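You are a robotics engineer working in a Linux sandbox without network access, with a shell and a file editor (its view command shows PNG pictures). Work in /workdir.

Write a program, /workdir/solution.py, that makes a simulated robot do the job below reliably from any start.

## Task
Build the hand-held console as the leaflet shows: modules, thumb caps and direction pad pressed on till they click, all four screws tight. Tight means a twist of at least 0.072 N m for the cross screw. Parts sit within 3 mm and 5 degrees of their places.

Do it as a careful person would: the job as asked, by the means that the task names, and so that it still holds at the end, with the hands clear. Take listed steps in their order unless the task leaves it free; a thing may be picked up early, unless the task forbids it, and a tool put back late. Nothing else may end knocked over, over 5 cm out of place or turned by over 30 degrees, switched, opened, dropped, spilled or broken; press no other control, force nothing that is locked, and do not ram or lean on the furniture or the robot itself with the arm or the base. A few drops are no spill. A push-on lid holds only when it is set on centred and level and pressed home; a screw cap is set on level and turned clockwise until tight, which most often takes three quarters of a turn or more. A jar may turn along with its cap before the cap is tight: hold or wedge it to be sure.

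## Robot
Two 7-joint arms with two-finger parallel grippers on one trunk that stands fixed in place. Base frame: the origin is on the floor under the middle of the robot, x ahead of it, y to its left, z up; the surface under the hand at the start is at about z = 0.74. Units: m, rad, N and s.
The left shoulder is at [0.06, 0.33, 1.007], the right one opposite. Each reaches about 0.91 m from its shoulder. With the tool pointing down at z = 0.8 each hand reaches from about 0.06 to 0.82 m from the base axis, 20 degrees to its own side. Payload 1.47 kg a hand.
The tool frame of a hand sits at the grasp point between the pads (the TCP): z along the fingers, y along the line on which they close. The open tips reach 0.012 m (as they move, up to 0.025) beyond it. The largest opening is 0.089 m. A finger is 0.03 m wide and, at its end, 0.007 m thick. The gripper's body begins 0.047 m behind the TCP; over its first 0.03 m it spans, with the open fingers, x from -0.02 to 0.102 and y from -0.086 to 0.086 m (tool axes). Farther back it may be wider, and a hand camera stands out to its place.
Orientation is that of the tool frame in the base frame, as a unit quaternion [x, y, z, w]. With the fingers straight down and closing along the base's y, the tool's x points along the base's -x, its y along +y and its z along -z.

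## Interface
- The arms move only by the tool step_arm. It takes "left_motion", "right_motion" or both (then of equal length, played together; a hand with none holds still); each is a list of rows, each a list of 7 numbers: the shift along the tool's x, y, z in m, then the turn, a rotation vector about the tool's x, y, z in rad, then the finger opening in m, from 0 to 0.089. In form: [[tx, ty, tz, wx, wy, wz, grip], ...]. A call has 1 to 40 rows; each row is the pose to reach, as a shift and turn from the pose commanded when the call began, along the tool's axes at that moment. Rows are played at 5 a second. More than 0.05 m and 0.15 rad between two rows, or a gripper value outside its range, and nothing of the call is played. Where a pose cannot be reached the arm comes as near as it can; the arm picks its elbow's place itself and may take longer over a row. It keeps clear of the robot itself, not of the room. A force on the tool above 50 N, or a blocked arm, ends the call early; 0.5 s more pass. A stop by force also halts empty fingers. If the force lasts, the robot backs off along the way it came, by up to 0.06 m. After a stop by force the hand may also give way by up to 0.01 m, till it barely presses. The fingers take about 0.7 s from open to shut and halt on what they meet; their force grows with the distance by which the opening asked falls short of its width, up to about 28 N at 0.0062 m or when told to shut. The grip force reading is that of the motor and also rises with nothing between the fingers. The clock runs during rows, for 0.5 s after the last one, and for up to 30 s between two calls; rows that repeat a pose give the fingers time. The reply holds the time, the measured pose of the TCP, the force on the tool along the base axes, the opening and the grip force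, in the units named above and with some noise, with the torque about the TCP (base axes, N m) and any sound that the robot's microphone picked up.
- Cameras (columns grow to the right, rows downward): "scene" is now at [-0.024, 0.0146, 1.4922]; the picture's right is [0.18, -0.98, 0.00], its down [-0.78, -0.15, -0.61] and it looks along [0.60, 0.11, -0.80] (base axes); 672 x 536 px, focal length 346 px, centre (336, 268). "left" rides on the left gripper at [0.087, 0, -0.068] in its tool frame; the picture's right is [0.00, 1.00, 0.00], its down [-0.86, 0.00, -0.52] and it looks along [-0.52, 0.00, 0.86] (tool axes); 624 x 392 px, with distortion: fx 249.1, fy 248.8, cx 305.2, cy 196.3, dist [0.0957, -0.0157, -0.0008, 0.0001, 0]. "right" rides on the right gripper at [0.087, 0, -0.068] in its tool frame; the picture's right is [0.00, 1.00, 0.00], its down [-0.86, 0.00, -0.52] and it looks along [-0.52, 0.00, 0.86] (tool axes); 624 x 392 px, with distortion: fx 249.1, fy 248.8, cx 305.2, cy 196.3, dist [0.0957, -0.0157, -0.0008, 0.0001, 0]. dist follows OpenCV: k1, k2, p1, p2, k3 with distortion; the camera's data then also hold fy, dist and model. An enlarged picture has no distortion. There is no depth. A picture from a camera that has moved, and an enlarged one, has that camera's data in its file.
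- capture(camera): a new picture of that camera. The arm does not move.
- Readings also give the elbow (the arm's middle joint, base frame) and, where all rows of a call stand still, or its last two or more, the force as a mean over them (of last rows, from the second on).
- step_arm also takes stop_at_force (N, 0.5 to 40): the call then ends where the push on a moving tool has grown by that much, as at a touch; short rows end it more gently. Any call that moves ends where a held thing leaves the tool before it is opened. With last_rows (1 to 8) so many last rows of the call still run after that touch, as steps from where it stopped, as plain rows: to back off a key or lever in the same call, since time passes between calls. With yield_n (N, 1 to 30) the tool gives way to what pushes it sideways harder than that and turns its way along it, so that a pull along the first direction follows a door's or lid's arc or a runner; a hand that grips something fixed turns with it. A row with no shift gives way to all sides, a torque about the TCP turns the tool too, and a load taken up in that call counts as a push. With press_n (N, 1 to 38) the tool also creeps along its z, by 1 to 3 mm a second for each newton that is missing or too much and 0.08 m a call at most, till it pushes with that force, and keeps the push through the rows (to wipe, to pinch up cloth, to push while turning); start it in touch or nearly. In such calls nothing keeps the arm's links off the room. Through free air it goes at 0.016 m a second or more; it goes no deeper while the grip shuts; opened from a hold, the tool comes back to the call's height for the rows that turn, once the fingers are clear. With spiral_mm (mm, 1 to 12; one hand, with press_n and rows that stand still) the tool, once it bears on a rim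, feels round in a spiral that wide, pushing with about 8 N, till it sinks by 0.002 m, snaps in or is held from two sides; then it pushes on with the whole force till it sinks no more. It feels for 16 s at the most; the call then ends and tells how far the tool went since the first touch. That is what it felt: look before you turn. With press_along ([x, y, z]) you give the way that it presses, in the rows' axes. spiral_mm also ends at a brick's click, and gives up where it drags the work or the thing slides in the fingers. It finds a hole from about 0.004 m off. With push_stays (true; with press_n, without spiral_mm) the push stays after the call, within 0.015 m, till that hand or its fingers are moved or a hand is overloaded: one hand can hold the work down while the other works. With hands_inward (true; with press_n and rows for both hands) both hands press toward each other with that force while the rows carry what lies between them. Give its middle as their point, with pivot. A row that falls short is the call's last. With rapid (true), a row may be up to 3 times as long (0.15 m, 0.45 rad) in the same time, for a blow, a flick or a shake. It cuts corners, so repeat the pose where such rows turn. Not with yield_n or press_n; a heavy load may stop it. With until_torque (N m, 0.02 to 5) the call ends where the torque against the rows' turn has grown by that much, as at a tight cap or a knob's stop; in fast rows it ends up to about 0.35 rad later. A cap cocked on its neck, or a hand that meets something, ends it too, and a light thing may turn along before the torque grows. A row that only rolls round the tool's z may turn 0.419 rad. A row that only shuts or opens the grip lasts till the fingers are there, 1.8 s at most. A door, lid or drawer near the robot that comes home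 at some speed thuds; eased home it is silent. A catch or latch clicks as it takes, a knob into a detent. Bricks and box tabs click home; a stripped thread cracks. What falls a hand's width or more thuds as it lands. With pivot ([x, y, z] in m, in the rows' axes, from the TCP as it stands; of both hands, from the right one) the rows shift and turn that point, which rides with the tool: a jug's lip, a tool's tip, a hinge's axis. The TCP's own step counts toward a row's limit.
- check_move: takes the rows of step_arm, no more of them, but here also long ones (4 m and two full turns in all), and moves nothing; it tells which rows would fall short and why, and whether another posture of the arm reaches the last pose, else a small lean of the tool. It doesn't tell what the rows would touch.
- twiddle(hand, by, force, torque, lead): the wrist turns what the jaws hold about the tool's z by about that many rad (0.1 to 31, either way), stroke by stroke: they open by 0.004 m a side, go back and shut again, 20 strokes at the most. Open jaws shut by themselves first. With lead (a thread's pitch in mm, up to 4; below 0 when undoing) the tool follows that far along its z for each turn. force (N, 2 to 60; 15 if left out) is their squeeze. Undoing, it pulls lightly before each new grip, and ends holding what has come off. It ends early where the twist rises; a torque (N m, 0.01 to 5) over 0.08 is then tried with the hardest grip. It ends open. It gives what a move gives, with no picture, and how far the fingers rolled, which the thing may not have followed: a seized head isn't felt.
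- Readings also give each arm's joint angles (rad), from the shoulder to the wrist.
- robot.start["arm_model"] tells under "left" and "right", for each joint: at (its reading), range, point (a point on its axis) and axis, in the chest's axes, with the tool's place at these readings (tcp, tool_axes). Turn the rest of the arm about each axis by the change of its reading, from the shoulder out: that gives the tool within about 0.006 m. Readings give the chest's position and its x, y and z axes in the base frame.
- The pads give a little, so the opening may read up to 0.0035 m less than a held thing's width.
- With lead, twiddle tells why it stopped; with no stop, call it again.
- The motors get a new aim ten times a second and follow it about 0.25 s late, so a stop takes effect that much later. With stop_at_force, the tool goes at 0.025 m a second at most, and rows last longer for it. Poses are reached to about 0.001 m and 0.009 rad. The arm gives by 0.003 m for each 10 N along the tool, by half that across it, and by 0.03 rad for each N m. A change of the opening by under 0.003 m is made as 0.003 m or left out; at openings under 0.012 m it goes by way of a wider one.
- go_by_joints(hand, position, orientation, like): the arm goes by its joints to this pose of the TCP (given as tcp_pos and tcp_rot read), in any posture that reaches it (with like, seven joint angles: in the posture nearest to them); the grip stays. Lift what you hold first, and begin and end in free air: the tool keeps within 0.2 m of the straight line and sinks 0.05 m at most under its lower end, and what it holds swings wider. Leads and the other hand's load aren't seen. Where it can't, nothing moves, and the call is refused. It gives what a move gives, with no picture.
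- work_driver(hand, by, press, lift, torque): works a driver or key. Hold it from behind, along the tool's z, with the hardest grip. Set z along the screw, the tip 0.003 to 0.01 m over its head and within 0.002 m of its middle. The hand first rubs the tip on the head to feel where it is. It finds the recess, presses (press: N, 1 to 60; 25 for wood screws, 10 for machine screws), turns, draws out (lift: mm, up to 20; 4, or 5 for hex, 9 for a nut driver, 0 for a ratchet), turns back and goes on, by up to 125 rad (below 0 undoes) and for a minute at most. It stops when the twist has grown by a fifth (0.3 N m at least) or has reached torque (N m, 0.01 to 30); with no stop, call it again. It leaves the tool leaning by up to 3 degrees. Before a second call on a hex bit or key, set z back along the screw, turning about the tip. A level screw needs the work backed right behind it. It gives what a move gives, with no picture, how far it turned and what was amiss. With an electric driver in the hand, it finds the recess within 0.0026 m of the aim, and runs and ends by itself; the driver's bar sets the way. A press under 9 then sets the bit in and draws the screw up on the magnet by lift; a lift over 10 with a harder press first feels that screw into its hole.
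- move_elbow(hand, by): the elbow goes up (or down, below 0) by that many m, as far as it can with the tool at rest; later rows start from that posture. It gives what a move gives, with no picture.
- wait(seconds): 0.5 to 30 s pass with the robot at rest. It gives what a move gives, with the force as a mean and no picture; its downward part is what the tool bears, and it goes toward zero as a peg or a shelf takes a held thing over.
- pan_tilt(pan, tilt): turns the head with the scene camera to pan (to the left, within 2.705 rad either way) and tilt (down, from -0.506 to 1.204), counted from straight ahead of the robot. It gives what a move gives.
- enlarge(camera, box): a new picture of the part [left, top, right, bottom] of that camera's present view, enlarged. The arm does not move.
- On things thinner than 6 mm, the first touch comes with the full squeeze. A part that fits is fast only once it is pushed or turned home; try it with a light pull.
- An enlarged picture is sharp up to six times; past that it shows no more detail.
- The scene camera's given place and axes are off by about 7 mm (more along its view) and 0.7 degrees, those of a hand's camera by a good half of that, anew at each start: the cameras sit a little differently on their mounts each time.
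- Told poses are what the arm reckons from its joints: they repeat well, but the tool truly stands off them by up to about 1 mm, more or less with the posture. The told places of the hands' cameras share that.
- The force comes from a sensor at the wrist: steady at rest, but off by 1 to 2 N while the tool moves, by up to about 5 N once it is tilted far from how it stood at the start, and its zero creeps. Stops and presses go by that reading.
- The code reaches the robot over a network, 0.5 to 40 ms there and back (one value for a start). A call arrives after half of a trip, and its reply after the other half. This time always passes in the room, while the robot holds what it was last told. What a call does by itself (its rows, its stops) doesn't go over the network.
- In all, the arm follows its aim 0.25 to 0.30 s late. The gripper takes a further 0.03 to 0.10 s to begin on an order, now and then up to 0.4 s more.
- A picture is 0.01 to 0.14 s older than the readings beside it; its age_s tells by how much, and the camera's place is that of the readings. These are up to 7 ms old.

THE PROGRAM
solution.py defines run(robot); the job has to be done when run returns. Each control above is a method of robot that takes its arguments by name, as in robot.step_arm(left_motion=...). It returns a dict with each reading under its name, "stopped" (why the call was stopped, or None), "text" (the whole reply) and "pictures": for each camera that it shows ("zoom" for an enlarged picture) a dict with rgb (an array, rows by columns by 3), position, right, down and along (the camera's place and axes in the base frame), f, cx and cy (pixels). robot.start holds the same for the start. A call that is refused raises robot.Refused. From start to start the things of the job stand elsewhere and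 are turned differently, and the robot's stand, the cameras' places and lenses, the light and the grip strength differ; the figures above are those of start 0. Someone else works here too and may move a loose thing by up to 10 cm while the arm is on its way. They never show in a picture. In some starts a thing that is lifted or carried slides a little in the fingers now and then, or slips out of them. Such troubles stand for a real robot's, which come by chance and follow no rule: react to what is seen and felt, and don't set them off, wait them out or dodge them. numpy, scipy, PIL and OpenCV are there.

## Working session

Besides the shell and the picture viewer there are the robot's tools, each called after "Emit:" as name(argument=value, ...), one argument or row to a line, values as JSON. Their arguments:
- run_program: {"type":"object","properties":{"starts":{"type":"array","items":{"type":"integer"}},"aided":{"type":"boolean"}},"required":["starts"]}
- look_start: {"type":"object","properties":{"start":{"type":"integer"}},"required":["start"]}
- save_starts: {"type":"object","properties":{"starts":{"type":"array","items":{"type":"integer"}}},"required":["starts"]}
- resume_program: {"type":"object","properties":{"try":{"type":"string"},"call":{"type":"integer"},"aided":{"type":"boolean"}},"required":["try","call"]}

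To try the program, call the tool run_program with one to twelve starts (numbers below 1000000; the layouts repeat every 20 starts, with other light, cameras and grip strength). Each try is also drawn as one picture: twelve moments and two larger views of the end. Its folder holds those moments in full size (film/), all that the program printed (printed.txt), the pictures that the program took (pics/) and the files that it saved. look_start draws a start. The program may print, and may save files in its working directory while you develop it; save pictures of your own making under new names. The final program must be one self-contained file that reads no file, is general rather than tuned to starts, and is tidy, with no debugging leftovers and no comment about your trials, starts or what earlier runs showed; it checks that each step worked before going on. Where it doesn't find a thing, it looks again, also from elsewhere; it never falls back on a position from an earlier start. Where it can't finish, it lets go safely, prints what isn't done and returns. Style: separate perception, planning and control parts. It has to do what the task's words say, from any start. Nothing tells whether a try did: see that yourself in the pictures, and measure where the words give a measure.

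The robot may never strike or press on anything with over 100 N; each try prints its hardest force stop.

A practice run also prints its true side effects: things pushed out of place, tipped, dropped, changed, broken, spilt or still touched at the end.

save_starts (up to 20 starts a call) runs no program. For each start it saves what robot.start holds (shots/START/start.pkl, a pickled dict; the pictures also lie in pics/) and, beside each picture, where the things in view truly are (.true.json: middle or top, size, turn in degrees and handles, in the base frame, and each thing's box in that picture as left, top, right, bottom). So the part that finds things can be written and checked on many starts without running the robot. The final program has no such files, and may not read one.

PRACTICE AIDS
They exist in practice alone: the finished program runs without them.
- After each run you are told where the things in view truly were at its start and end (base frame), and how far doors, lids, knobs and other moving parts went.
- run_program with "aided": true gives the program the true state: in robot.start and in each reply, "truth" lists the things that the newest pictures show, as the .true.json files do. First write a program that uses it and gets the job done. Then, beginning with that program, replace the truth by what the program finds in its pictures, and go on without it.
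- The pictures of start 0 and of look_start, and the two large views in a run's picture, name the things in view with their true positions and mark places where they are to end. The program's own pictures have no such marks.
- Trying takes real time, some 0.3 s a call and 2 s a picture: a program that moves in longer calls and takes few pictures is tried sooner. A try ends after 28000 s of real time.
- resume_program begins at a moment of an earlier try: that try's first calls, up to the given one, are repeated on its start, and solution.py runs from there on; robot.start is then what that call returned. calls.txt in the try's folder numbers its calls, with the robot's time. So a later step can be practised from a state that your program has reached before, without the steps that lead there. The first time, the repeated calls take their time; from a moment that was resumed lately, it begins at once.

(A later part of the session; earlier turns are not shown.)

Emit:
run_program(
  starts=[112,113,114,115,116,117,118,119,120,121,122,123],
)

```text
start 112: the program ran to its end; ended at 2011 s after 1341 calls; force stops 0; side effects: none; picture: runs/073_start112/film.png
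truly, at the start (base frame, m): beige back shell middle [0.571, 0.073, 0.76], turned -82.0 degrees; silver flat battery middle [0.514, -0.232, 0.745], turned 73.0 degrees; green main board middle [0.714, 0.068, 0.77], turned 91.0 degrees; black screen middle [0.69, 0.293, 0.757], turned -59.0 degrees; teal front shell middle [0.541, 0.357, 0.754], turned -81.0 degrees; round speaker middle [0.35, -0.155, 0.744], turned -148.0 degrees; round speaker middle [0.784, -0.256, 0.744], turned -60.0 degrees; blue processor module middle [0.361, 0.006, 0.747], turned -95.0 degrees; red amplifier module middle [0.616, -0.264, 0.747], turned -103.0 degrees; black thumb cap middle [0.465, 0.166, 0.748], turned -72.0 degrees; black thumb cap middle [0.603, -0.129, 0.748], turned -71.0 degrees; orange direction pad middle [0.381, -0.245, 0.747], turned 142.0 degrees; cross screw middle [0.551, -0.117, 0.744], turned -85.0 degrees; cross screw middle [0.473, -0.04, 0.744], turned -140.0 degrees; cross screw middle [0.432, -0.037, 0.744], turned 152.0 degrees; screw block middle [0.654, -0.135, 0.747], turned -90.0 degrees
truly, at the end (base frame, m): beige back shell middle [0.416, 0.097, 0.76], turned -33.0 degrees; silver flat battery middle [0.42, 0.103, 0.748], turned -33.0 degrees; green main board middle [0.418, 0.1, 0.769], turned -33.0 degrees; black screen middle [0.417, 0.1, 0.774], turned 146.0 degrees; teal front shell middle [0.416, 0.097, 0.769], turned -33.0 degrees; round speaker middle [0.447, 0.039, 0.747], turned -121.0 degrees; round speaker middle [0.35, 0.102, 0.747], turned 86.0 degrees; blue processor module middle [0.398, 0.113, 0.764], turned -33.0 degrees; red amplifier module middle [0.445, 0.082, 0.764], turned -33.0 degrees; black thumb cap middle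 [0.5, 0.069, 0.785], turned -135.0 degrees; black thumb cap middle [0.356, 0.163, 0.785], turned -44.0 degrees; orange direction pad middle [0.337, 0.134, 0.782], turned 147.0 degrees; cross screw middle [0.298, 0.119, 0.781], turned 60.0 degrees; cross screw middle [0.348, 0.195, 0.781], turned 158.0 degrees; cross screw middle [0.483, -0.002, 0.781], turned 78.0 degrees; processor chip middle [0.524, 0.665, 0.749], turned -90.0 degrees
DONE

start 113: the program ran to its end; ended at 1862 s after 1304 calls; force stops 0; side effects: none; picture: runs/073_start113/film.png
truly, at the start (base frame, m): beige back shell middle [0.614, 0.165, 0.76], turned -90.0 degrees; silver flat battery middle [0.536, -0.179, 0.745], turned -34.0 degrees; green main board middle [0.75, 0.169, 0.77], turned 79.0 degrees; black screen middle [0.707, 0.435, 0.757], turned -91.0 degrees; teal front shell middle [0.5, 0.457, 0.754], turned -108.0 degrees; round speaker middle [0.484, 0.128, 0.744], turned -74.0 degrees; round speaker middle [0.48, 0.075, 0.744], turned -75.0 degrees; blue processor module middle [0.535, -0.038, 0.747], turned 59.0 degrees; red amplifier module middle [0.449, -0.102, 0.747], turned 110.0 degrees; black thumb cap middle [0.644, -0.022, 0.748], turned 33.0 degrees; black thumb cap middle [0.601, -0.117, 0.748], turned 19.0 degrees; orange direction pad middle [0.441, -0.219, 0.747], turned -169.0 degrees; cross screw middle [0.424, 0.106, 0.744], turned 108.0 degrees; cross screw middle [0.71, -0.194, 0.744], turned -3.0 degrees; cross screw middle [0.594, -0.242, 0.744], turned 24.0 degrees; cross screw middle [0.554, -0.104, 0.744], turned -143.0 degrees
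truly, at the end (base frame, m): beige back shell middle [0.341, -0.099, 0.76], turned -90.0 degrees; green main board middle [0.344, -0.099, 0.769], turned -90.0 degrees; black screen middle [0.344, -0.098, 0.774], turned 90.0 degrees; teal front shell middle [0.341, -0.099, 0.769], turned -90.0 degrees; round speaker middle [0.31, -0.041, 0.747], turned -43.0 degrees; round speaker middle [0.31, -0.157, 0.747], turned -45.0 degrees; blue processor module middle [0.344, -0.075, 0.763], turned -90.0 degrees; black thumb cap middle [0.363, -0.185, 0.785], turned 2.0 degrees; black thumb cap middle [0.364, -0.013, 0.785], turned 19.0 degrees; orange direction pad middle [0.329, -0.013, 0.782], turned -89.0 degrees; cross screw middle [0.295, 0.012, 0.781], turned 151.0 degrees; cross screw middle [0.295, -0.21, 0.781], turned 43.0 degrees; cross screw middle [0.386, -0.21, 0.781], turned 86.0 degrees; cross screw middle [0.386, 0.012, 0.781], turned 94.0 degrees; panel trestle middle [0.564, -0.737, 0.755], turned -90.0 degrees
DONE

start 114: the program ran to its end; ended at 1965 s after 1442 calls; force stops 0; side effects: none; picture: runs/073_start114/film.png
truly, at the start (base frame, m): beige back shell middle [0.564, 0.065, 0.76], turned -90.0 degrees; silver flat battery middle [0.33, -0.285, 0.745], turned 75.0 degrees; green main board middle [0.703, 0.05, 0.77], turned -84.0 degrees; black screen middle [0.725, 0.267, 0.757], turned -91.0 degrees; teal front shell middle [0.402, 0.365, 0.754], turned 15.0 degrees; round speaker middle [0.454, -0.007, 0.744], turned 115.0 degrees; round speaker middle [0.552, -0.1, 0.744], turned 144.0 degrees; blue processor module middle [0.529, -0.168, 0.747], turned 7.0 degrees; red amplifier module middle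 [0.523, -0.295, 0.747], turned 67.0 degrees; black thumb cap middle [0.343, -0.135, 0.748], turned -112.0 degrees; black thumb cap middle [0.645, -0.362, 0.748], turned -81.0 degrees; orange direction pad middle [0.564, -0.225, 0.747], turned 166.0 degrees; cross screw middle [0.477, -0.301, 0.744], turned -145.0 degrees; cross screw middle [0.671, 0.206, 0.744], turned 73.0 degrees; cross screw middle [0.65, -0.291, 0.744], turned 177.0 degrees; cross screw middle [0.634, -0.218, 0.744], turned 127.0 degrees
truly, at the end (base frame, m): beige back shell middle [0.327, 0.045, 0.76], turned -102.0 degrees; green main board middle [0.331, 0.043, 0.769], turned -102.0 degrees; black screen middle [0.33, 0.044, 0.774], turned -102.0 degrees; teal front shell middle [0.327, 0.045, 0.769], turned -102.0 degrees; round speaker middle [0.285, -0.006, 0.747], turned 73.0 degrees; round speaker middle [0.308, 0.108, 0.747], turned 102.0 degrees; blue processor module middle [0.335, 0.067, 0.763], turned -102.0 degrees; red amplifier module middle [0.324, 0.011, 0.763], turned -102.0 degrees; black thumb cap middle [0.366, 0.124, 0.785], turned -79.0 degrees; black thumb cap middle [0.332, -0.045, 0.785], turned -33.0 degrees; orange direction pad middle [0.332, 0.131, 0.782], turned -102.0 degrees; cross screw middle [0.304, 0.162, 0.781], turned 142.0 degrees; cross screw middle [0.349, -0.073, 0.781], turned 145.0 degrees; cross screw middle [0.26, -0.055, 0.781], turned 97.0 degrees; cross screw middle [0.394, 0.144, 0.781], turned 92.0 degrees; processor chip middle [0.524, 0.665, 0.749], turned -90.0 degrees
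setback: the screw does not go into its place
DONE

start 115: the program ran to its end; ended at 1807 s after 1316 calls; force stops 0; side effects: none; picture: runs/073_start115/film.png
truly, at the start (base frame, m): beige back shell middle [0.475, 0.231, 0.76], turned 178.0 degrees; silver flat battery middle [0.371, 0.11, 0.745], turned 81.0 degrees; green main board middle [0.699, 0.104, 0.768], turned -105.0 degrees; black screen middle [0.713, 0.302, 0.757], turned -98.0 degrees; teal front shell middle [0.423, 0.401, 0.754], turned -174.0 degrees; round speaker middle [0.533, -0.19, 0.744], turned -77.0 degrees; round speaker middle [0.555, -0.299, 0.744], turned -127.0 degrees; blue processor module middle [0.483, 0.042, 0.747], turned -164.0 degrees; red amplifier module middle [0.591, -0.135, 0.747], turned -66.0 degrees; black thumb cap middle [0.531, -0.028, 0.748], turned -175.0 degrees; black thumb cap middle [0.476, -0.245, 0.748], turned 46.0 degrees; orange direction pad middle [0.644, -0.231, 0.747], turned -19.0 degrees; cross screw middle [0.523, -0.088, 0.744], turned -89.0 degrees; cross screw middle [0.561, 0.032, 0.744], turned 47.0 degrees; cross screw middle [0.386, -0.306, 0.744], turned -83.0 degrees; cross screw middle [0.348, -0.27, 0.744], turned -88.0 degrees
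truly, at the end (base frame, m): beige back shell middle [0.371, -0.085, 0.76], turned 127.0 degrees; green main board middle [0.368, -0.087, 0.769], turned 127.0 degrees; black screen middle [0.368, -0.087, 0.774], turned 126.0 degrees; teal front shell middle [0.371, -0.085, 0.769], turned 127.0 degrees; round speaker middle [0.361, -0.02, 0.747], turned -72.0 degrees; blue processor module middle [0.382, -0.107, 0.763], turned 127.0 degrees; red amplifier module middle [0.348, -0.061, 0.763], turned 127.0 degrees; black thumb cap middle [0.404, -0.168, 0.785], turned 176.0 degrees; black thumb cap middle [0.301, -0.03, 0.785], turned 98.0 degrees; orange direction pad middle [0.432, -0.147, 0.782], turned 37.0 degrees; cross screw middle [0.342, 0.031, 0.781], turned 87.0 degrees; cross screw middle [0.401, -0.201, 0.781], turned -64.0 degrees; cross screw middle [0.269, -0.024, 0.781], turned -153.0 degrees; cross screw middle [0.474, -0.146, 0.781], turned 77.0 degrees; processor chip middle [0.524, 0.715, 0.749], turned -90.0 degrees; black memory chip middle [0.524, 0.63, 0.745], turned 0.0 degrees
setback: the screw is no longer where it was
DONE

start 116: the program ran to its end; ended at 2121 s after 1565 calls; force stops 0; side effects: none; picture: runs/073_start116/film.png
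truly, at the start (base frame, m): beige back shell middle [0.628, -0.042, 0.76], turned -93.0 degrees; silver flat battery middle [0.432, -0.038, 0.745], turned 98.0 degrees; green main board middle [0.753, -0.006, 0.77], turned -87.0 degrees; black screen middle [0.744, 0.199, 0.757], turned -100.0 degrees; teal front shell middle [0.568, 0.262, 0.754], turned -134.0 degrees; round speaker middle [0.567, -0.204, 0.744], turned 133.0 degrees; round speaker middle [0.637, -0.358, 0.744], turned 18.0 degrees; blue processor module middle [0.545, -0.372, 0.747], turned 79.0 degrees; red amplifier module middle [0.379, -0.359, 0.747], turned 84.0 degrees; black thumb cap middle [0.47, -0.345, 0.748], turned -98.0 degrees; black thumb cap middle [0.422, -0.102, 0.748], turned 131.0 degrees; orange direction pad middle [0.514, -0.086, 0.747], turned -51.0 degrees; cross screw middle [0.631, -0.203, 0.744], turned -170.0 degrees; cross screw middle [0.542, -0.01, 0.744], turned -120.0 degrees; cross screw middle [0.562, -0.282, 0.744], turned 21.0 degrees; cross screw middle [0.766, -0.432, 0.744], turned -170.0 degrees
truly, at the end (base frame, m): beige back shell middle [0.427, 0.093, 0.76], turned -33.0 degrees; silver flat battery middle [0.432, 0.1, 0.748], turned -33.0 degrees; green main board middle [0.429, 0.096, 0.769], turned -33.0 degrees; black screen middle [0.429, 0.096, 0.774], turned 147.0 degrees; teal front shell middle [0.428, 0.093, 0.769], turned -33.0 degrees; round speaker middle [0.459, 0.035, 0.747], turned -170.0 degrees; round speaker middle [0.362, 0.099, 0.747], turned 74.0 degrees; blue processor module middle [0.409, 0.109, 0.763], turned -33.0 degrees; red amplifier module middle [0.457, 0.078, 0.763], turned -33.0 degrees; black thumb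 cap middle [0.512, 0.065, 0.785], turned -56.0 degrees; black thumb cap middle [0.368, 0.159, 0.785], turned 159.0 degrees; orange direction pad middle [0.349, 0.13, 0.782], turned -34.0 degrees; cross screw middle [0.495, -0.005, 0.781], turned 62.0 degrees; cross screw middle [0.36, 0.192, 0.781], turned 179.0 degrees; cross screw middle [0.545, 0.071, 0.781], turned 79.0 degrees; cross screw middle [0.31, 0.115, 0.781], turned 77.0 degrees
setback: the fingers did not close on the screw
setback: the fingers did not close on the screw
setback: the fingers did not close on the screw
DONE

start 117: the program ran to its end; ended at 2999 s after 2276 calls; force stops 0; side effects: none; picture: runs/073_start117/film.png
truly, at the start (base frame, m): beige back shell middle [0.576, 0.028, 0.76], turned -88.0 degrees; silver flat battery middle [0.683, 0.043, 0.745], turned 179.0 degrees; green main board middle [0.753, -0.008, 0.77], turned 83.0 degrees; black screen middle [0.718, 0.22, 0.757], turned -88.0 degrees; teal front shell middle [0.59, 0.326, 0.754], turned -96.0 degrees; round speaker middle [0.637, -0.134, 0.744], turned 33.0 degrees; round speaker middle [0.441, -0.159, 0.744], turned -63.0 degrees; blue processor module middle [0.636, -0.331, 0.747], turned -13.0 degrees; red amplifier module middle [0.412, -0.292, 0.747], turned 70.0 degrees; black thumb cap middle [0.657, -0.199, 0.748], turned -20.0 degrees; black thumb cap middle [0.703, -0.306, 0.748], turned -118.0 degrees; orange direction pad middle [0.575, -0.278, 0.747], turned -170.0 degrees; cross screw middle [0.511, -0.189, 0.744], turned -27.0 degrees; cross screw middle [0.572, -0.236, 0.744], turned 119.0 degrees; cross screw middle [0.482, -0.28, 0.744], turned -167.0 degrees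; cross screw middle [0.447, -0.109, 0.744], turned 155.0 degrees
truly, at the end (base frame, m): beige back shell middle [0.355, 0.042, 0.76], turned -90.0 degrees; silver flat battery middle [0.364, 0.042, 0.748], turned -90.0 degrees; green main board middle [0.359, 0.041, 0.769], turned -90.0 degrees; black screen middle [0.359, 0.041, 0.774], turned -90.0 degrees; teal front shell middle [0.355, 0.042, 0.769], turned -89.0 degrees; round speaker middle [0.323, 0.1, 0.747], turned -57.0 degrees; round speaker middle [0.325, -0.016, 0.747], turned -153.0 degrees; blue processor module middle [0.359, 0.065, 0.763], turned -90.0 degrees; red amplifier module middle [0.359, 0.009, 0.763], turned -90.0 degrees; black thumb cap middle [0.377, 0.128, 0.785], turned 10.0 degrees; black thumb cap middle [0.378, -0.044, 0.785], turned -73.0 degrees; orange direction pad middle [0.342, 0.127, 0.782], turned -90.0 degrees; cross screw middle [0.402, -0.068, 0.781], turned 94.0 degrees; cross screw middle [0.4, 0.153, 0.781], turned -11.0 degrees; cross screw middle [0.311, -0.069, 0.781], turned 110.0 degrees; cross screw middle [0.309, 0.152, 0.781], turned 148.0 degrees
setback: the screw slipped out of the fingers
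setback: the screw is no longer where it was
setback: the screw is no longer where it was
setback: the screw is no longer where it was
setback: the screw is no longer where it was
setback: the fingers did not close on the screw
setback: no screw is to be seen
setback: the screw does not sit in the fingers as it should
setback: the screwdriver slipped out of the fingers
DONE

start 118: the program ran to its end; ended at 1966 s after 1536 calls; force stops 0; side effects: hand driver is still touched; picture: runs/073_start118/film.png
truly, at the start (base frame, m): beige back shell middle [0.678, 0.112, 0.76], turned -90.0 degrees; silver flat battery middle [0.549, 0.217, 0.745], turned 98.0 degrees; green main board middle [0.809, 0.086, 0.771], turned 84.0 degrees; black screen middle [0.743, 0.317, 0.757], turned -95.0 degrees; teal front shell middle [0.511, 0.415, 0.754], turned 74.0 degrees; round speaker middle [0.602, -0.07, 0.744], turned 71.0 degrees; round speaker middle [0.513, 0.073, 0.744], turned -116.0 degrees; blue processor module middle [0.642, -0.225, 0.747], turned -67.0 degrees; red amplifier module middle [0.511, -0.372, 0.747], turned 172.0 degrees; black thumb cap middle [0.747, -0.183, 0.748], turned -94.0 degrees; black thumb cap middle [0.669, -0.324, 0.748], turned 164.0 degrees; orange direction pad middle [0.543, 0.008, 0.747], turned -177.0 degrees; cross screw middle [0.589, 0.156, 0.744], turned 152.0 degrees; cross screw middle [0.684, -0.163, 0.744], turned -89.0 degrees; cross screw middle [0.62, -0.137, 0.744], turned -156.0 degrees; cross screw middle [0.64, -0.063, 0.744], turned 162.0 degrees
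truly, at the end (base frame, m): beige back shell middle [0.405, -0.117, 0.76], turned -90.0 degrees; silver flat battery middle [0.413, -0.117, 0.748], turned -90.0 degrees; green main board middle [0.409, -0.117, 0.769], turned -90.0 degrees; black screen middle [0.409, -0.117, 0.774], turned 90.0 degrees; teal front shell middle [0.405, -0.117, 0.769], turned -90.0 degrees; round speaker middle [0.374, -0.174, 0.747], turned 101.0 degrees; round speaker middle [0.374, -0.058, 0.747], turned -86.0 degrees; blue processor module middle [0.409, -0.093, 0.763], turned -90.0 degrees; black thumb cap middle [0.747, -0.183, 0.748], turned -94.0 degrees; black thumb cap middle [0.669, -0.324, 0.748], turned 164.0 degrees; orange direction pad middle [0.543, 0.008, 0.747], turned -177.0 degrees; cross screw middle [0.452, -0.006, 0.781], turned 167.0 degrees; cross screw middle [0.36, -0.006, 0.781], turned -161.0 degrees; cross screw middle [0.45, -0.228, 0.781], turned 83.0 degrees; cross screw middle [0.359, -0.227, 0.781], turned 62.0 degrees; cross screwdriver middle [0.445, 0.545, 0.832], turned -111.0 degrees
setback: the arm does not reach there
setback: the arm does not reach there
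setback: the arm does not reach there
setback: the arm does not reach there
setback: the arm does not reach there
setback: the arm does not reach there
setback: the arm does not reach there
setback: the arm does not reach there
setback: the arm does not reach there
FAILED put the screwdriver back
setback: the arm does not reach there
setback: the arm does not reach there
setback: the arm does not reach there
setback: the arm does not reach there
setback: the arm does not reach there
setback: the arm does not reach there
setback: the arm does not reach there
setback: the arm does not reach there
setback: the arm does not reach there

start 119: the program ran to its end; ended at 2157 s after 1572 calls; force stops 0; side effects: none; picture: runs/073_start119/film.png
truly, at the start (base frame, m): beige back shell middle [0.56, 0.169, 0.76], turned -24.0 degrees; silver flat battery middle [0.673, -0.207, 0.745], turned -129.0 degrees; green main board middle [0.749, 0.176, 0.77], turned -93.0 degrees; black screen middle [0.742, 0.361, 0.757], turned -85.0 degrees; teal front shell middle [0.544, 0.416, 0.754], turned 59.0 degrees; round speaker middle [0.555, -0.053, 0.744], turned -139.0 degrees; round speaker middle [0.645, -0.074, 0.744], turned 114.0 degrees; blue processor module middle [0.493, 0.026, 0.747], turned 51.0 degrees; red amplifier module middle [0.604, -0.149, 0.747], turned 171.0 degrees; black thumb cap middle [0.555, -0.003, 0.748], turned 67.0 degrees; black thumb cap middle [0.684, -0.14, 0.748], turned -49.0 degrees; orange direction pad middle [0.68, -0.293, 0.747], turned -98.0 degrees; cross screw middle [0.51, -0.104, 0.744], turned 78.0 degrees; cross screw middle [0.443, -0.153, 0.744], turned -163.0 degrees; cross screw middle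 [0.664, 0.049, 0.744], turned 62.0 degrees; cross screw middle [0.65, -0.014, 0.744], turned 33.0 degrees
truly, at the end (base frame, m): beige back shell middle [0.37, 0.009, 0.76], turned -86.0 degrees; silver flat battery middle [0.377, 0.009, 0.748], turned -85.0 degrees; green main board middle [0.373, 0.008, 0.769], turned -86.0 degrees; black screen middle [0.373, 0.009, 0.774], turned -86.0 degrees; teal front shell middle [0.37, 0.008, 0.769], turned -86.0 degrees; round speaker middle [0.343, -0.052, 0.747], turned -163.0 degrees; round speaker middle [0.334, 0.064, 0.747], turned 86.0 degrees; blue processor module middle [0.371, 0.033, 0.763], turned -86.0 degrees; red amplifier module middle [0.376, -0.024, 0.763], turned -86.0 degrees; black thumb cap middle [0.386, 0.096, 0.785], turned 71.0 degrees; black thumb cap middle [0.399, -0.076, 0.785], turned -45.0 degrees; orange direction pad middle [0.351, 0.093, 0.782], turned 4.0 degrees; cross screw middle [0.424, -0.098, 0.781], turned 157.0 degrees; cross screw middle [0.333, -0.105, 0.781], turned 98.0 degrees; cross screw middle [0.406, 0.122, 0.781], turned 157.0 degrees; cross screw middle [0.316, 0.115, 0.781], turned 158.0 degrees
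setback: the screen slipped out of the fingers
setback: the screen slipped out of the fingers
setback: the screen slipped out of the fingers
setback: the front shell slipped out of the fingers
setback: the fingers did not close on the screwdriver
setback: the screwdriver slipped out of the fingers
setback: the screw is not driven home
setback: the screw is not driven home
DONE

start 120: the program ran to its end; ended at 2157 s after 1583 calls; force stops 0; side effects: none; picture: runs/073_start120/film.png
truly, at the start (base frame, m): beige back shell middle [0.573, 0.107, 0.76], turned -92.0 degrees; silver flat battery middle [0.385, -0.046, 0.745], turned 127.0 degrees; green main board middle [0.687, 0.122, 0.77], turned -90.0 degrees; black screen middle [0.632, 0.345, 0.757], turned -59.0 degrees; teal front shell middle [0.445, 0.411, 0.754], turned -63.0 degrees; round speaker middle [0.665, -0.201, 0.744], turned 134.0 degrees; round speaker middle [0.461, -0.31, 0.744], turned 36.0 degrees; blue processor module middle [0.424, 0.12, 0.747], turned -41.0 degrees; red amplifier module middle [0.542, -0.322, 0.747], turned -96.0 degrees; black thumb cap middle [0.591, -0.218, 0.748], turned -160.0 degrees; black thumb cap middle [0.413, -0.238, 0.748], turned -40.0 degrees; orange direction pad middle [0.518, -0.083, 0.747], turned 12.0 degrees; cross screw middle [0.744, 0.202, 0.744], turned 135.0 degrees; cross screw middle [0.656, -0.18, 0.744], turned 110.0 degrees; cross screw middle [0.606, -0.064, 0.744], turned 72.0 degrees; beech block middle [0.632, 0.345, 0.747], turned -59.0 degrees
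truly, at the end (base frame, m): beige back shell middle [0.565, 0.106, 0.76], turned -92.0 degrees; silver flat battery middle [0.574, 0.106, 0.748], turned -92.0 degrees; green main board middle [0.569, 0.106, 0.769], turned -92.0 degrees; black screen middle [0.569, 0.106, 0.774], turned -92.0 degrees; teal front shell middle [0.565, 0.106, 0.769], turned -92.0 degrees; round speaker middle [0.536, 0.165, 0.747], turned -169.0 degrees; round speaker middle [0.532, 0.049, 0.747], turned 31.0 degrees; blue processor module middle [0.57, 0.13, 0.764], turned -91.0 degrees; black thumb cap middle [0.585, 0.019, 0.785], turned -132.0 degrees; black thumb cap middle [0.591, 0.191, 0.785], turned 3.0 degrees; orange direction pad middle [0.556, 0.192, 0.782], turned 90.0 degrees; cross screw middle [0.614, 0.215, 0.781], turned -152.0 degrees; cross screw middle [0.523, 0.218, 0.781], turned -45.0 degrees; cross screw middle [0.607, -0.006, 0.781], turned -24.0 degrees; cross screw middle [0.516, -0.003, 0.781], turned 4.0 degrees; processor chip middle [0.524, 0.715, 0.749], turned -90.0 degrees
setback: the main board slipped out of the fingers
setback: the screw is not driven home
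setback: the screw is not driven home
setback: the screw is not driven home
setback: the screw is not driven home
setback: the screw is not driven home
setback: the screw is not driven home
DONE

start 121: the program ran to its end; ended at 1796 s after 1263 calls; force stops 0; side effects: none; picture: runs/073_start121/film.png
truly, at the start (base frame, m): beige back shell middle [0.572, 0.199, 0.76], turned -85.0 degrees; silver flat battery middle [0.568, -0.144, 0.745], turned -102.0 degrees; green main board middle [0.699, 0.168, 0.77], turned -96.0 degrees; black screen middle [0.715, 0.398, 0.757], turned -88.0 degrees; teal front shell middle [0.604, 0.471, 0.754], turned 90.0 degrees; round speaker middle [0.502, -0.144, 0.744], turned 49.0 degrees; round speaker middle [0.596, -0.274, 0.744], turned 82.0 degrees; blue processor module middle [0.406, 0.185, 0.747], turned -146.0 degrees; red amplifier module middle [0.395, -0.17, 0.747], turned 154.0 degrees; black thumb cap middle [0.576, -0.038, 0.748], turned 74.0 degrees; black thumb cap middle [0.297, -0.178, 0.748], turned -53.0 degrees; orange direction pad middle [0.659, -0.207, 0.747], turned 99.0 degrees; cross screw middle [0.551, -0.082, 0.744], turned -97.0 degrees; cross screw middle [0.48, -0.227, 0.744], turned -100.0 degrees; cross screw middle [0.529, 0.033, 0.744], turned -155.0 degrees; cross screw middle [0.637, -0.329, 0.744], turned -132.0 degrees
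truly, at the end (base frame, m): beige back shell middle [0.342, 0.009, 0.76], turned -76.0 degrees; silver flat battery middle [0.35, 0.012, 0.748], turned -76.0 degrees; green main board middle [0.346, 0.011, 0.769], turned -75.0 degrees; black screen middle [0.346, 0.01, 0.774], turned 105.0 degrees; teal front shell middle [0.342, 0.01, 0.769], turned -75.0 degrees; round speaker middle [0.327, -0.054, 0.747], turned 34.0 degrees; round speaker middle [0.297, 0.058, 0.747], turned 96.0 degrees; blue processor module middle [0.34, 0.034, 0.763], turned -75.0 degrees; red amplifier module middle [0.354, -0.021, 0.763], turned -75.0 degrees; black thumb cap middle [0.386, -0.068, 0.785], turned 57.0 degrees; black thumb cap middle [0.342, 0.099, 0.785], turned -7.0 degrees; orange direction pad middle [0.309, 0.09, 0.782], turned 104.0 degrees; cross screw middle [0.27, 0.105, 0.781], turned 127.0 degrees; cross screw middle [0.326, -0.109, 0.781], turned 151.0 degrees; cross screw middle [0.414, -0.086, 0.781], turned 153.0 degrees; cross screw middle [0.359, 0.128, 0.781], turned 91.0 degrees
setback: the amplifier module is no longer where it was
DONE

start 122: the program ran to its end; ended at 1676 s after 1181 calls; force stops 0; side effects: none; picture: runs/073_start122/film.png
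truly, at the start (base frame, m): beige back shell middle [0.42, 0.087, 0.76], turned -23.0 degrees; silver flat battery middle [0.636, -0.401, 0.745], turned 118.0 degrees; green main board middle [0.694, 0.071, 0.77], turned -90.0 degrees; black screen middle [0.681, 0.26, 0.757], turned -90.0 degrees; teal front shell middle [0.496, 0.369, 0.754], turned -47.0 degrees; round speaker middle [0.437, -0.086, 0.744], turned -67.0 degrees; round speaker middle [0.515, -0.103, 0.744], turned 67.0 degrees; blue processor module middle [0.527, -0.264, 0.747], turned 144.0 degrees; red amplifier module middle [0.627, 0.047, 0.747], turned 80.0 degrees; black thumb cap middle [0.62, -0.034, 0.748], turned 156.0 degrees; black thumb cap middle [0.525, -0.371, 0.748], turned -161.0 degrees; orange direction pad middle [0.425, -0.182, 0.747], turned 126.0 degrees; cross screw middle [0.482, -0.2, 0.744], turned 9.0 degrees; cross screw middle [0.6, 0.158, 0.744], turned 68.0 degrees; cross screw middle [0.705, -0.066, 0.744], turned 133.0 degrees; cross screw middle [0.603, -0.321, 0.744], turned -145.0 degrees
truly, at the end (base frame, m): beige back shell middle [0.416, 0.086, 0.76], turned -23.0 degrees; silver flat battery middle [0.42, 0.093, 0.748], turned -23.0 degrees; green main board middle [0.418, 0.089, 0.769], turned -23.0 degrees; black screen middle [0.417, 0.089, 0.774], turned -23.0 degrees; teal front shell middle [0.416, 0.085, 0.769], turned -23.0 degrees; round speaker middle [0.458, 0.034, 0.747], turned -30.0 degrees; round speaker middle [0.351, 0.08, 0.747], turned 104.0 degrees; blue processor module middle [0.395, 0.099, 0.764], turned -23.0 degrees; red amplifier module middle [0.448, 0.076, 0.763], turned -22.0 degrees; black thumb cap middle [0.504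, 0.073, 0.785], turned 163.0 degrees; black thumb cap middle [0.346, 0.14, 0.785], turned -108.0 degrees; orange direction pad middle [0.332, 0.108, 0.782], turned 157.0 degrees; cross screw middle [0.297, 0.087, 0.781], turned 28.0 degrees; cross screw middle [0.501, 0.001, 0.781], turned -8.0 degrees; cross screw middle [0.536, 0.085, 0.781], turned 61.0 degrees; cross screw middle [0.332, 0.171, 0.781], turned -18.0 degrees
DONE

start 123: the program ran to its end; ended at 1877 s after 1266 calls; force stops 0; side effects: none; picture: runs/073_start123/film.png
truly, at the start (base frame, m): beige back shell middle [0.391, 0.192, 0.76], turned 84.0 degrees; silver flat battery middle [0.395, 0.001, 0.745], turned 30.0 degrees; green main board middle [0.58, 0.138, 0.756], turned 63.0 degrees; black screen middle [0.703, 0.338, 0.757], turned -86.0 degrees; teal front shell middle [0.62, 0.541, 0.754], turned -22.0 degrees; round speaker middle [0.469, 0.009, 0.744], turned -176.0 degrees; round speaker middle [0.576, -0.253, 0.744], turned -24.0 degrees; blue processor module middle [0.509, -0.097, 0.747], turned 99.0 degrees; red amplifier module middle [0.617, -0.168, 0.747], turned 76.0 degrees; black thumb cap middle [0.704, 0.053, 0.748], turned 92.0 degrees; black thumb cap middle [0.609, 0.002, 0.748], turned 169.0 degrees; orange direction pad middle [0.633, -0.247, 0.747], turned -165.0 degrees; cross screw middle [0.573, 0.0, 0.744], turned -159.0 degrees; cross screw middle [0.391, -0.133, 0.744], turned -172.0 degrees; cross screw middle [0.73, 0.256, 0.744], turned -138.0 degrees; cross screw middle [0.439, -0.089, 0.744], turned -147.0 degrees
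truly, at the end (base frame, m): beige back shell middle [0.39, 0.19, 0.76], turned 84.0 degrees; silver flat battery middle [0.383, 0.191, 0.748], turned 84.0 degrees; green main board middle [0.386, 0.19, 0.769], turned 83.0 degrees; black screen middle [0.387, 0.19, 0.774], turned -97.0 degrees; teal front shell middle [0.39, 0.19, 0.769], turned 84.0 degrees; round speaker middle [0.428, 0.244, 0.747], turned -152.0 degrees; round speaker middle [0.415, 0.129, 0.747], turned -30.0 degrees; blue processor module middle [0.384, 0.166, 0.764], turned 84.0 degrees; red amplifier module middle [0.39, 0.223, 0.763], turned 84.0 degrees; black thumb cap middle [0.377, 0.278, 0.785], turned 176.0 degrees; black thumb cap middle [0.358, 0.107, 0.785], turned 162.0 degrees; orange direction pad middle [0.392, 0.103, 0.782], turned -97.0 degrees; cross screw middle [0.357, 0.305, 0.781], turned -151.0 degrees; cross screw middle [0.448, 0.295, 0.781], turned 60.0 degrees; cross screw middle [0.333, 0.085, 0.781], turned 105.0 degrees; panel trestle middle [0.514, -0.737, 0.755], turned -90.0 degrees
DONE
```

```bash
cd /workdir; grep -n "TASK 17" runs/073_start118/log.txt; n=$(grep -n "TASK 17" runs/073_start118/log.txt | head -1 | cut -d: -f1); ./ln 073_start118 $n $((n+50)) 200; sed -n '560,610p' src/e_planning.py
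```

```text
1271:TASK 17 put the screwdriver back
TASK 17 put the screwdriver back
> put_back [1640s]
 #1102 t1646 go_b r [0.31 -0.06 0.1 2.11 0.48 1.17 1.12] p [428.7 -68.4 982.5] F [-0.7 0. 1.1] M [-120. -150. -20.] w33.1 g24 
 #1103 t1648 go_b r [0.13 -0.35 -0. 2.54 1.02 1.1 1.13] p [399.4 -128.4 979.1] F [-1.9 1.4 1.2] M [-380. -150. -170.] w33.1 g25 
 #1104 t1649 step r 2x[0 0.] p [400.4 -128. 978.9] F [-1.9 1.3 1.1] M [-360. -150. -170.] w33.1 g25 
 blade_fit [1105] q0.97 c0.10 tip moved [-1.49 0.13 0.02]
> pass_over right left (401.0 -68.0 929.2 yaw -89.8 tilt 53.1) (-14.2 0.1 16.9 yaw 6.8 tilt 93.3) [1644s]
 #1106 t1651 go_b l [-0.25 -1.05 0. 2.72 0.28 1.31 -0.51] p [302.2 330.4 1017.2] F [-1. 0.9 0.7] M [-110. -90. 10.] w53.1 g0 
 #1107 t1653 go_b l [0.6 -0.22 0.02 2.23 0.63 0.86 -1.29] p [402.8 -16.9 1034.7] F [-0.2 0.7 0.2] M [-70. -10. 20.] w53.1 g0 
 #1108 t1655 step l 2x[0 56.] p [402.7 -18.1 1034.4] F [-0.2 0.6 0.1] M [-80. -10. 20.] w56.3 g0 
 #1109 t1656 step l 2x[0 56.] p [402.7 -18.2 1034.5] F [-0.3 0.7 0.2] M [-70. -20. 30.] w56.3 g0 
 #1110 t1657 step l 1x[0.26 0.41 0.55 -0.81 0.53 0.06 56.] p [401.3 -18.4 1033.4] F [-0.1 0.5 0.1] M [-50. 10. 10.] w56.3 g0 
 fit screwdriver [1111, 1112, 1113] (399.4 -69.2 927.9 yaw -89.8 tilt 52.7) q0.77 s148 moved [1.72 -1.59 0.17 2.06 -5.8 0.]
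 #1114 t1658 step l 5x[0.02 1.49 41.22 -1.29 5.43 2.45 56.] p [400.1 -41.5 999.] F [-0.2 0.6 0.1] M [-50. 0. 20.] w56.3 g0 
 fit screwdriver [1115, 1116, 1117] (399.6 -68.9 928.2 yaw -89.8 tilt 52.5) q0.73 s139 moved [-0.41 0.26 0.02 0.65 -4. -0.]
 #1118 t1662 step l 12x[0.19 -0.04 59.35 -1.14 5.93 0.68 56.] sf4 p [400.5 -74.5 950.6] F [-0.1 0.7 0.1] M [-80. 0. 10.] w56.3 g0 
 #1119 t1663 step l 2x[0 0.] p [400.3 -74.3 950.3] F [1. 0.4 0.2] M [130. -40. 200.] w27.5 g26 
 #1120 t1664 step r 2x[0 58.1] p [400.1 -127.9 979.] F [-1.9 1.5 2.] M [-340. -160. -170.] w58.0 g0 
 #1121 t1666 step r 8x[0. 0. -80. 0. 0. 0. 58.1] p [399.4 -189. 1030.3] F [-1.8 1.7 2.] M [-360. -140. -160.] w58.0 g0 
 #1122 t1668 go_b r [-0.79 -0.71 -0.01 2.54 0.41 1.46 0.52] p [299.1 -435.7 1015.2] F [-0.2 1.2 1.1] M [-210. 10. -20.] w58.0 g0 
 #1123 t1670 go_b r [-1.19 -0.33 0. 2.27 0. 1.2 0.] p [199.1 -681.3 1000.2] F [0. -0.3 0.8] M [40. 10. -10.] w58.0 g0 
 #1124 t1670 step r 2x[0 58.1] p [199.6 -681.2 1000.1] F [0.3 -0.4 0.7] M [50. 40. -10.] w58.0 g0 
> put_down left (811.4 -163.5 739.1 yaw 89.9) [1658s]
setback: the arm does not reach there
> take_stock [1658s]
> clear_hands [1658s]
> find_console [1658s]
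 #1125 t1673 go_b l [0.67 -0.03 0.24 2.36 0.02 0.43 -0.02] p [371.9 -69.5 919.4] F [-0.2 0.5 0.3] M [-50. 0. -10.] w27.5 g26 
 #1126 t1674 step l 2x[0 0.] p [372. -69.4 919.5] F [-0.1 0.5 0.3] M [-50. 20. -10.] w27.5 g26 
 track front shell [1127, 1128] (403.9 -116.1 754.2 yaw -90.6 tilt 0.2) q0.38 s144 moved [2.95 -1.99 0.15 -0.67 -2.86 4.79]
> look_over_bench [1661s]
 #1129 t1676 go_b l [0.26 -0.36 -0.02 2.73 -0.01 0.58 0.39] p [412.2 244. 880.] F [-0.2 0.3 0.4] M [-50. 0. -10.] w27.5 g26 
 #1130 t1678 go_b l [-0.51 0.13 -0.02 2.28 0.01 0.72 0.67] p [450.6 559.4 840.] F [0. 0.1 0.4] M [10. 10. 0.] w27.5 g26 
 #1131 t1680 step l 2x[0 0.] p [450.7 559.6 840.] F [-0.5 0.3 0.7] M [-40. -50. -10.] w27.5 g25 
> glance [1664s]
 #1132 t1681 pan_ r [-1.19 -0.33 0. 2.28 -0. 1.19 0.01] {'pan': 0.1, 'tilt': 0.88} p [200. -680.9 1000.1] F [0.4 -0.3 0.8] M [40. 50. -10.] w58.0 g0 
 head [2.09 3.13 2.86 11.37 9.52 5.63] 10
 #1142 t1686 go_b l [0.23 -0.35 0.01 2.72 -0. 0.58 0.38] p [412.9 243.6 880.1] F [0. 0.4 0.5] M [-50. 30. -10.] w27.5 g26 
 #1143 t1687 go_b l [0.82 -0.02 0.09 2.35 0.01 0.44 -0.01] p [372.5 -71.6 919.4] F [-0.1 0.6 0.3] M [-70. 10. -10.] w27.5 g26 
 #1144 t1688 step l 2x[0 0.] p [373. -70.9 919.4] F [0. 0.5 0.5] M [-50. 40. -20.] w27.5 g26 
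 track front shell [1145, 1146] (403.9 -116.0 754.3 yaw -90.6 tilt 0.2) q0.40 s151 moved [0.31 -2.07 0.25 -0.98 -3.53 5.38]
 #1147 t1690 step l 1x[-16.65 21.31 -6.37 -15.22 2.31 37.44 0.] p [345.3 -70.4 919.3] F [0.3 0.5 0.4] M [-50. 70. -30.] w27.5 g26 
 track front shell [1148, 1149] (404.1 -116.3 754.4 yaw -90.5 tilt 0.2) q0.47 s209 moved [0.71 28.09 0.41 3.02 0.41 -13.38]
> put_back [1682s]
> put_down left (811.4 -163.5 739.1 yaw 89.9) [1682s]
setback: the arm does not reach there
> take_stock [1682s]
> clear_hands [1682s]
> find_console [1682s]
 #1150 t1692 step l 1x[14.15 -23.03 5.88 16.75 -0.96 -42.56 0.] p [372.7 -69.7 918.8] F [0.2 0.3 0.4] M [-30. 40. -30.] w27.5 g26 
 track front shell [1151, 1152] (404.0 -116.3 754.5 yaw -90.6 tilt 0.1) q0.39 s149 moved [3.06 -1.93 0.45 0.66 -1.13 5.79]

    def loose_grips(self, found):
        """The grips by which the part can be moved to another place on the bench."""
        shape, pose = found.shape, found.pose
        if shape.radius > 0.04 or (self.console.leaves_be(shape, pose) and not self.console.beneath(pose, shape.radius + 0.02)):
            return LOOSE_GRIPS[shape]
        return LOOSE_GRIPS[shape] * near_level(shape, pose) + self.odd_grips(shape, pose)

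    def bench_goals(self, shape, pose, survey):
        """Free places for the part that both hands reach, each with a cost."""
        places = relay_places(survey, shape, pose, [hand.arm.shoulder for hand in self.hands])
        if shape.period == 0 and places:
            return [(places[0][0], place) for place in equivalents(shape, places[0][1])]
        return places

    def to_relay(self, step, found, survey):
        """The way to a free place on the bench from which the part is easily fitted."""
        goals = [(cost + self.to_seat(step, Found(found.shape, place)).cost, place)
                 for cost, place in self.bench_goals(found.shape, found.pose, survey)]
        return self.choose(found, [goal for goal in goals if np.isfinite(goal[0])], self.loose_grips(found), self.bench_cost)

    def aside(self, hand, survey):
        """Where the hand can lay down what it holds."""
        load = hand.load
        way = cheapest(Way(cost + self.bench_cost(hand, place, load.grip), goal=place)
                       for cost, place in self.bench_goals(load.shape, load.source, survey))
        return load.source if np.isinf(way.cost) else way.goal

    def upright(self, hand, point, tip):
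        """The tool's pose, pointing down, that has the tip of what it holds at the point."""
        outward = np.arctan2(*(point - hand.arm.shoulder)[1::-1])
        poses = [flat(*point, outward + turn) @ DOWN @ shift(*-tip) for turn in (0, 0.8, -0.8)]
        return cheapest(Way(hand.arm.strain(pose), goal=pose) for pose in poses)

    def driving_hand(self):
        """The hand that best reaches all four screws with the screwdriver."""
        tip = apply(inverse(FROM_BEHIND), (0, 0, DRIVER_TIP))
        points = [apply(self.console.pose @ step.seat, (0, 0, 0.03)) for step in SCREW_STEPS]
        return cheapest(Way(sum(min(50, self.upright(hand, point, tip).cost) for point in points)
                            - 2 * np.sign(hand.arm.shoulder[1]), hand) for hand in self.hands).hand

    def meeting(self, side_hand, rear_hand, beside):
        """Where the screwdriver is held for the hand that takes it by the neck and the one that takes it from behind."""
        ways = []
        toward = np.sign(rear_hand.arm.shoulder[1])
        for x, y, turn, rise, spin in itertools.product((0.4, 0.48), (-0.07, 0, 0.07), (0, 0.4, -0.4), (0.7, 1.0), (0, 0.5, -0.5)):
            pose = flat(x, y, BENCH + 0.19, toward * QUARTER + turn) @ turn_y(QUARTER - rise) @ turn_z(spin)
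            cost = sum(hand.arm.strain(pose @ tool @ shift(z=-back))
                       for hand, tool in ((side_hand, beside), (rear_hand, FROM_BEHIND)) for back in (0, 0.1))
            ways.append(Way(cost + abs(spin) + abs(turn), goal=pose))
        return cheapest(ways).goal
```

```bash
cd /workdir; n=$(grep -n "TASK 13" runs/073_start118/log.txt | head -1 | cut -d: -f1); ./ln 073_start118 $n $((n+32)) 170; sed -n '1,135p' src/e_planning.py
```

```text
TASK 13 tighten a screw
> tighten screw [822s]
> take_from_behind [822s]
> pick_up [822s]
> find screwdriver [822s]
> find_on_bench screwdriver [822s]
> candidates screwdriver [822s]
> open_bench [822s]
> inspect screwdriver (801.6 -162.8 740.0 yaw 94.3) [829s]
 #778 t886 go_b l [0.01 0.34 -0.02 2.02 0.65 1.54 -1.91] p [425.6 186.1 879.8] F [-0.1 1. 0.2] M [-70. 10. 90.] w88.7 g0 
 #779 t887 go_b l [-0.38 -0.19 -0.03 2.42 0.43 1.41 -1.24] p [350.5 351. 920.1] F [-0.1 1.1 0.3] M [-110. 10. 40.] w88.7 g0 
 #780 t889 go_b l [-0.84 -0.42 -0.02 2.45 0.19 1.37 -0.66] p [275.8 515.4 960.5] F [-0.1 0.9 0.4] M [-130. 10. 10.] w88.7 g0 
 #781 t890 go_b l [-1.19 -0.33 0. 2.28 0. 1.19 0.] p [200.5 680.3 1001.] F [-0.3 0.4 0.4] M [-70. -10. 0.] w88.7 g0 
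 #782 t891 step l 2x[0 89.] p [200.8 680.4 1001.] F [-0.1 0.7 0.6] M [-120. 10. 10.] w88.7 g0 
 #783 t893 go_b r [-0.21 -0.25 -0. 2.41 -0.07 0.8 0.32] p [473.8 -428.4 949.4] F [-0.3 -0.2 0.1] M [20. -40. 0.] w88.7 g0 
 #784 t896 go_b r [0.22 0.61 -0. 1.52 -0.01 0.63 0.01] p [746.6 -178. 896.7] F [-0.2 0.4 0.4] M [-60. -10. -10.] w88.7 g0 
 #785 t898 step r 2x[0 89.] p [746.3 -175.3 896.5] F [-0.4 0.6 0.5] M [-90. -30. -30.] w88.7 g0 
 recognise screwdriver [786] (811.4 -163.7 738.8 yaw 89.8) q0.80 s173 rating 0.80 moved 
 best_turn screwdriver [787, 788] (811.4 -163.5 739.1 yaw 89.9) q0.87 s258 rating 0.87 moved [0.19 0.03 0.3 0. 0. 2.94]
> look_over_bench [838s]
 #789 t900 go_b r [-0.21 -0.26 -0.01 2.42 -0.07 0.8 0.33] p [472.8 -428.8 949.9] F [-0.5 -0.3 0.5] M [50. -60. 10.] w88.7 g0 
 #790 t902 go_b r [-1.19 -0.33 -0. 2.28 0.01 1.2 0.] p [199.2 -680.1 1000.9] F [-0.9 -0.5 0.2] M [70. -110. 0.] w88.7 g0 
 #791 t903 step r 2x[0 89.] p [199.8 -679.8 1001.3] F [-0.3 -0.3 0.6] M [40. -40. 0.] w88.7 g0 
> glance [840s]
 #792 t904 pan_ r [-1.19 -0.33 -0. 2.28 0. 1.2 0.] {'pan': 0.1, 'tilt': 0.88} p [199.8 -679.7 1001.3] F [-0.6 -0.5 0.3] M [70. -90. 0.] w88.7 g0 
 head [2.09 3.13 2.86 11.37 9.52 5.63] 10
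> relay screwdriver way 1.40 right w27 gcost 0.76 to (448.0 108.0 740.0 yaw 0.0) [848s]
> pick screwdriver way 1.40 right w27 gcost 0.76 to (448.0 108.0 740.0 yaw 0.0) [848s]
 #802 t908 go_b r [-0.23 -0.11 0.02 2.35 -0.14 0.74 -0.29] p [497.6 -439.2 920.] F [-0.6 -0.5 0.1] M [70. -70. 10.] w88.7 g0 
 #803 t911 go_b r [0.18 0.86 0.01 1.28 -0.13 0.63 -1.29] p [795.8 -199.8 838.4] F [-0.3 0.4 -0.1] M [-70. -40. -20.] w88.7 g0 
 #804 t913 step r 2x[0 35.2] p [795.6 -198.5 836.9] F [-0.3 0.5 -0.4] M [-80. -50. -20.] w34.8 g0 
 track screwdriver [805, 806] (811.2 -163.5 741.1 yaw 90.2) q0.70 s121 moved [0.01 0.25 1.97 0. 0. 4.82]
 #807 t916 step r 2x[50.49 6.48 2.44 0.29 0.5 -4.79 35.2] p [802.4 -148.3 837.4] F [-0.4 0.5 0.] M [-70. -60. -30.] w34.8 g0 


# ======================================================================== planning: arms and grips

DOWN = np.diag([1.0, -1.0, -1.0, 1.0])
CAMERA_LEAN = np.arctan2(0.5175, 0.8557)
CAMERA = shift(0.087, 0, -0.068) @ turn_y(-CAMERA_LEAN) @ turn_z(np.pi / 2)
WIDE_OPEN, RELEASE = 0.089, 6.5 * MM
SHOULDER_RADIUS, POST_RADII = 0.165, (0.19, 0.225, 0.225)
BENCH = 0.74
ABOVE_ALL = BENCH + 0.066
OVER_PARTS, OVER_BARE = 0.031, 0.012
BODY = np.array([(x, y, z) for x in (-0.025, 0.105) for y in (-0.086, 0, 0.086) for z in (-0.047, -0.08)]
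                + [(0.125, y, z) for y in (-0.05, 0, 0.05) for z in (-0.06, -0.12)]
                + [(0.056 * np.cos(a), 0.056 * np.sin(a), z) for a in np.arange(12) * np.pi / 6
                   for z in (-0.077, -0.12, -0.18, -0.24, -0.3)])


def finger_points(width):
    """Points on the outside of both fingers, in the tool frame."""
    half, tip = width / 2, finger_reach(width)
    ends = [(x, y, 0.0 if abs(x) < 0.014 else -0.002) for x in np.linspace(-0.015, 0.015, 11) for y in (0, 0.0035, 0.007)]
    backs = [(x, 0.0145, z) for x in np.linspace(-0.0095, 0.0095, 5) for z in (-0.009, -0.02)]
    return np.array([(x, side * (half + y), tip + z) for x, y, z in ends + backs for side in (-1, 1)])


def corners_of(shape):
    return np.array(list(itertools.product((-0.5, 0.5), (-0.5, 0.5), (0, 1)))) * shape.size


def equivalents(shape, pose, steps=12):
    """The poses in which the part looks the same."""
    period = shape.period or 2 * np.pi / steps
    return [pose @ turn_z(k * period) for k in range(int(round(2 * np.pi / period)))]


class Kinematics:
    """One arm's joints, from the model that the robot gives."""

    def __init__(self, model, chest):
        self.axes = unit(model["axis"]) @ chest[:3, :3].T
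        self.points = apply(chest, model["point"])
        self.at = np.array(model["at"])
        self.low, self.high = np.array(model["range"]).T
        self.tool = chest @ frame(Rotation.from_matrix(np.array(model["tool_axes"]).T).as_matrix(), model["tcp"])
        self.shoulder = self.points[0]
        self.posts = np.array([self.shoulder, self.shoulder * [1, -1, 1], self.shoulder * [-1, 0, 1]])[:, :2]
        self.barred = []

    def forward(self, joints):
        """The tool's pose, and a point on each joint's axis with that axis."""
        rot, pos = np.eye(3), np.zeros(3)
        points, axes = np.empty((7, 3)), np.empty((7, 3))
        for k, (point, axis, angle) in enumerate(zip(self.points, self.axes, joints - self.at)):
            points[k], axes[k] = rot @ point + pos, rot @ axis
            rot = rot @ rotation(axis, angle)
            pos = points[k] - rot @ point
        return frame(rot, pos) @ self.tool, points, axes

    def seed(self, pose):
        wrist = pose[:3, 3] - 0.247 * pose[:3, 2] - self.shoulder
        joints = np.array([np.sign(self.axes[0, 2]) * np.arctan2(wrist[1], wrist[0]), 0.3, 0, 1.5, 0, 1.3, 0])
        tool, _, axes = self.forward(joints)
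        rest = tool[:3, :3].T @ pose[:3, :3]
        joints[6] = np.arctan2(rest[1, 0] - rest[0, 1], rest[0, 0] + rest[1, 1]) * np.sign(axes[6] @ tool[:3, 2])
        return joints

    def solve(self, pose, seed=None):
        """Joint angles for the pose, with the elbow up; None where there are none."""
        if np.linalg.norm(pose[:3, 3] - 0.2 * pose[:3, 2] - self.shoulder) > 0.79:
            return None
        joints = self.seed(pose) if seed is None else np.array(seed, float)
        for _ in range(50):
            tool, points, axes = self.forward(joints)
            miss = np.r_[pose[:3, 3] - tool[:3, 3], 0.3 * Rotation.from_matrix(pose[:3, :3] @ tool[:3, :3].T).as_rotvec(),
                         -0.004 * joints[2]]
            jacobian = np.vstack([np.cross(axes, tool[:3, 3] - points).T, 0.3 * axes.T, 0.004 * np.eye(7)[2]])
            change = np.linalg.solve(jacobian.T @ jacobian + 1e-5 * np.eye(7), jacobian.T @ miss)
            joints = wrap(joints + change * min(1.0, 0.4 / max(np.abs(change).max(), 1e-9)))
            joints[3] = np.clip(joints[3] % (2 * np.pi), 0.45, 3.3) if joints[3] < -2 else max(joints[3], 0.45)
            if np.abs(change).max() < 1e-3:
                break
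        within = np.all((joints > self.low + 0.03) & (joints < self.high - 0.03))
        return joints if within and np.linalg.norm(miss[:6]) < 1 * MM else None

    def strain(self, pose):
        """How awkward the pose is for the arm; infinite where it should not be tried."""
        joints = self.solve(pose)
        if joints is None:
            return np.inf
        room = np.minimum(joints - self.low, self.high - joints)
        points = self.forward(joints)[1]
        wrist = np.r_[points[[4, 6]], apply(pose, [(0, 0, -0.07)])]
        off_posts = (np.linalg.norm(wrist[:, None, :2] - self.posts, axis=2) - POST_RADII).min()
        if joints[3] < 0.6 or room.min() < 0.1 or points[3:6, 2].min() < BENCH + 0.13 or off_posts < 0:
            return np.inf
        refusals = sum(apart(pose, other) < 0.12 and pose[:3, 2] @ other[:3, 2] > 0.85 for other in self.barred)
        return float(3 * np.clip(0.5 - room, 0, None).sum() + 3 * max(0.0, 1.0 - joints[3])
                     + 2 * max(0.0, 0.35 - abs(joints[5])) + 0.1 * abs(joints[6]) + 0.1 * abs(joints[4])
                     + 30 * max(0.0, 0.05 - off_posts) + 3 * refusals)

    def route(self, start, goal, depth=3):
        """Postures between which joint motion keeps the tool near the straight line."""
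        middle = self.forward((start + goal) / 2)[0]
        straight = (self.forward(start)[0][:3, 3] + self.forward(goal)[0][:3, 3]) / 2
        away = middle[:3, 3] - straight
        if depth and (np.linalg.norm(away) > 0.06 or away[2] < -0.008):
            via = self.solve(frame(middle[:3, :3], straight), (start + goal) / 2)
            if via is not None:
                return self.route(start, via, depth - 1) + self.route(via, goal, depth - 1)
        return [goal]


class Room:
    """What the hands have to keep off: the bench with the things on it, and the leaflet at its back."""

    def __init__(self):
        self.foot, self.half_width = flat(0.78, 0.1, BENCH, 0), 2.0
        self.survey = None

    def gaps(self, points):
        """How far the points are in front of the leaflet's face, or beside it."""
        local = apply(inverse(self.foot @ turn_y(LEAFLET_LEAN)), points)
        return np.maximum(-local[..., 0], np.abs(local[..., 1]) - self.half_width)

    def gap(self, points):
        return float(self.gaps(points).min())

    def crowding(self, tool, width):
        """By how much the gripper at this pose comes nearer to the leaflet than it should; infinite on the bench."""
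        body = apply(tool, BODY)
        low = body[body[:, 2] < BENCH + OVER_PARTS]
        if len(low) and (low[:, 2].min() < BENCH + OVER_BARE or self.survey.spare[self.survey.plan.cells(low)].min() < 0.028):
            return np.inf
        return max(0.0, 0.008 - self.gap(body), 0.003 - self.gap(apply(tool, finger_points(width))))
```

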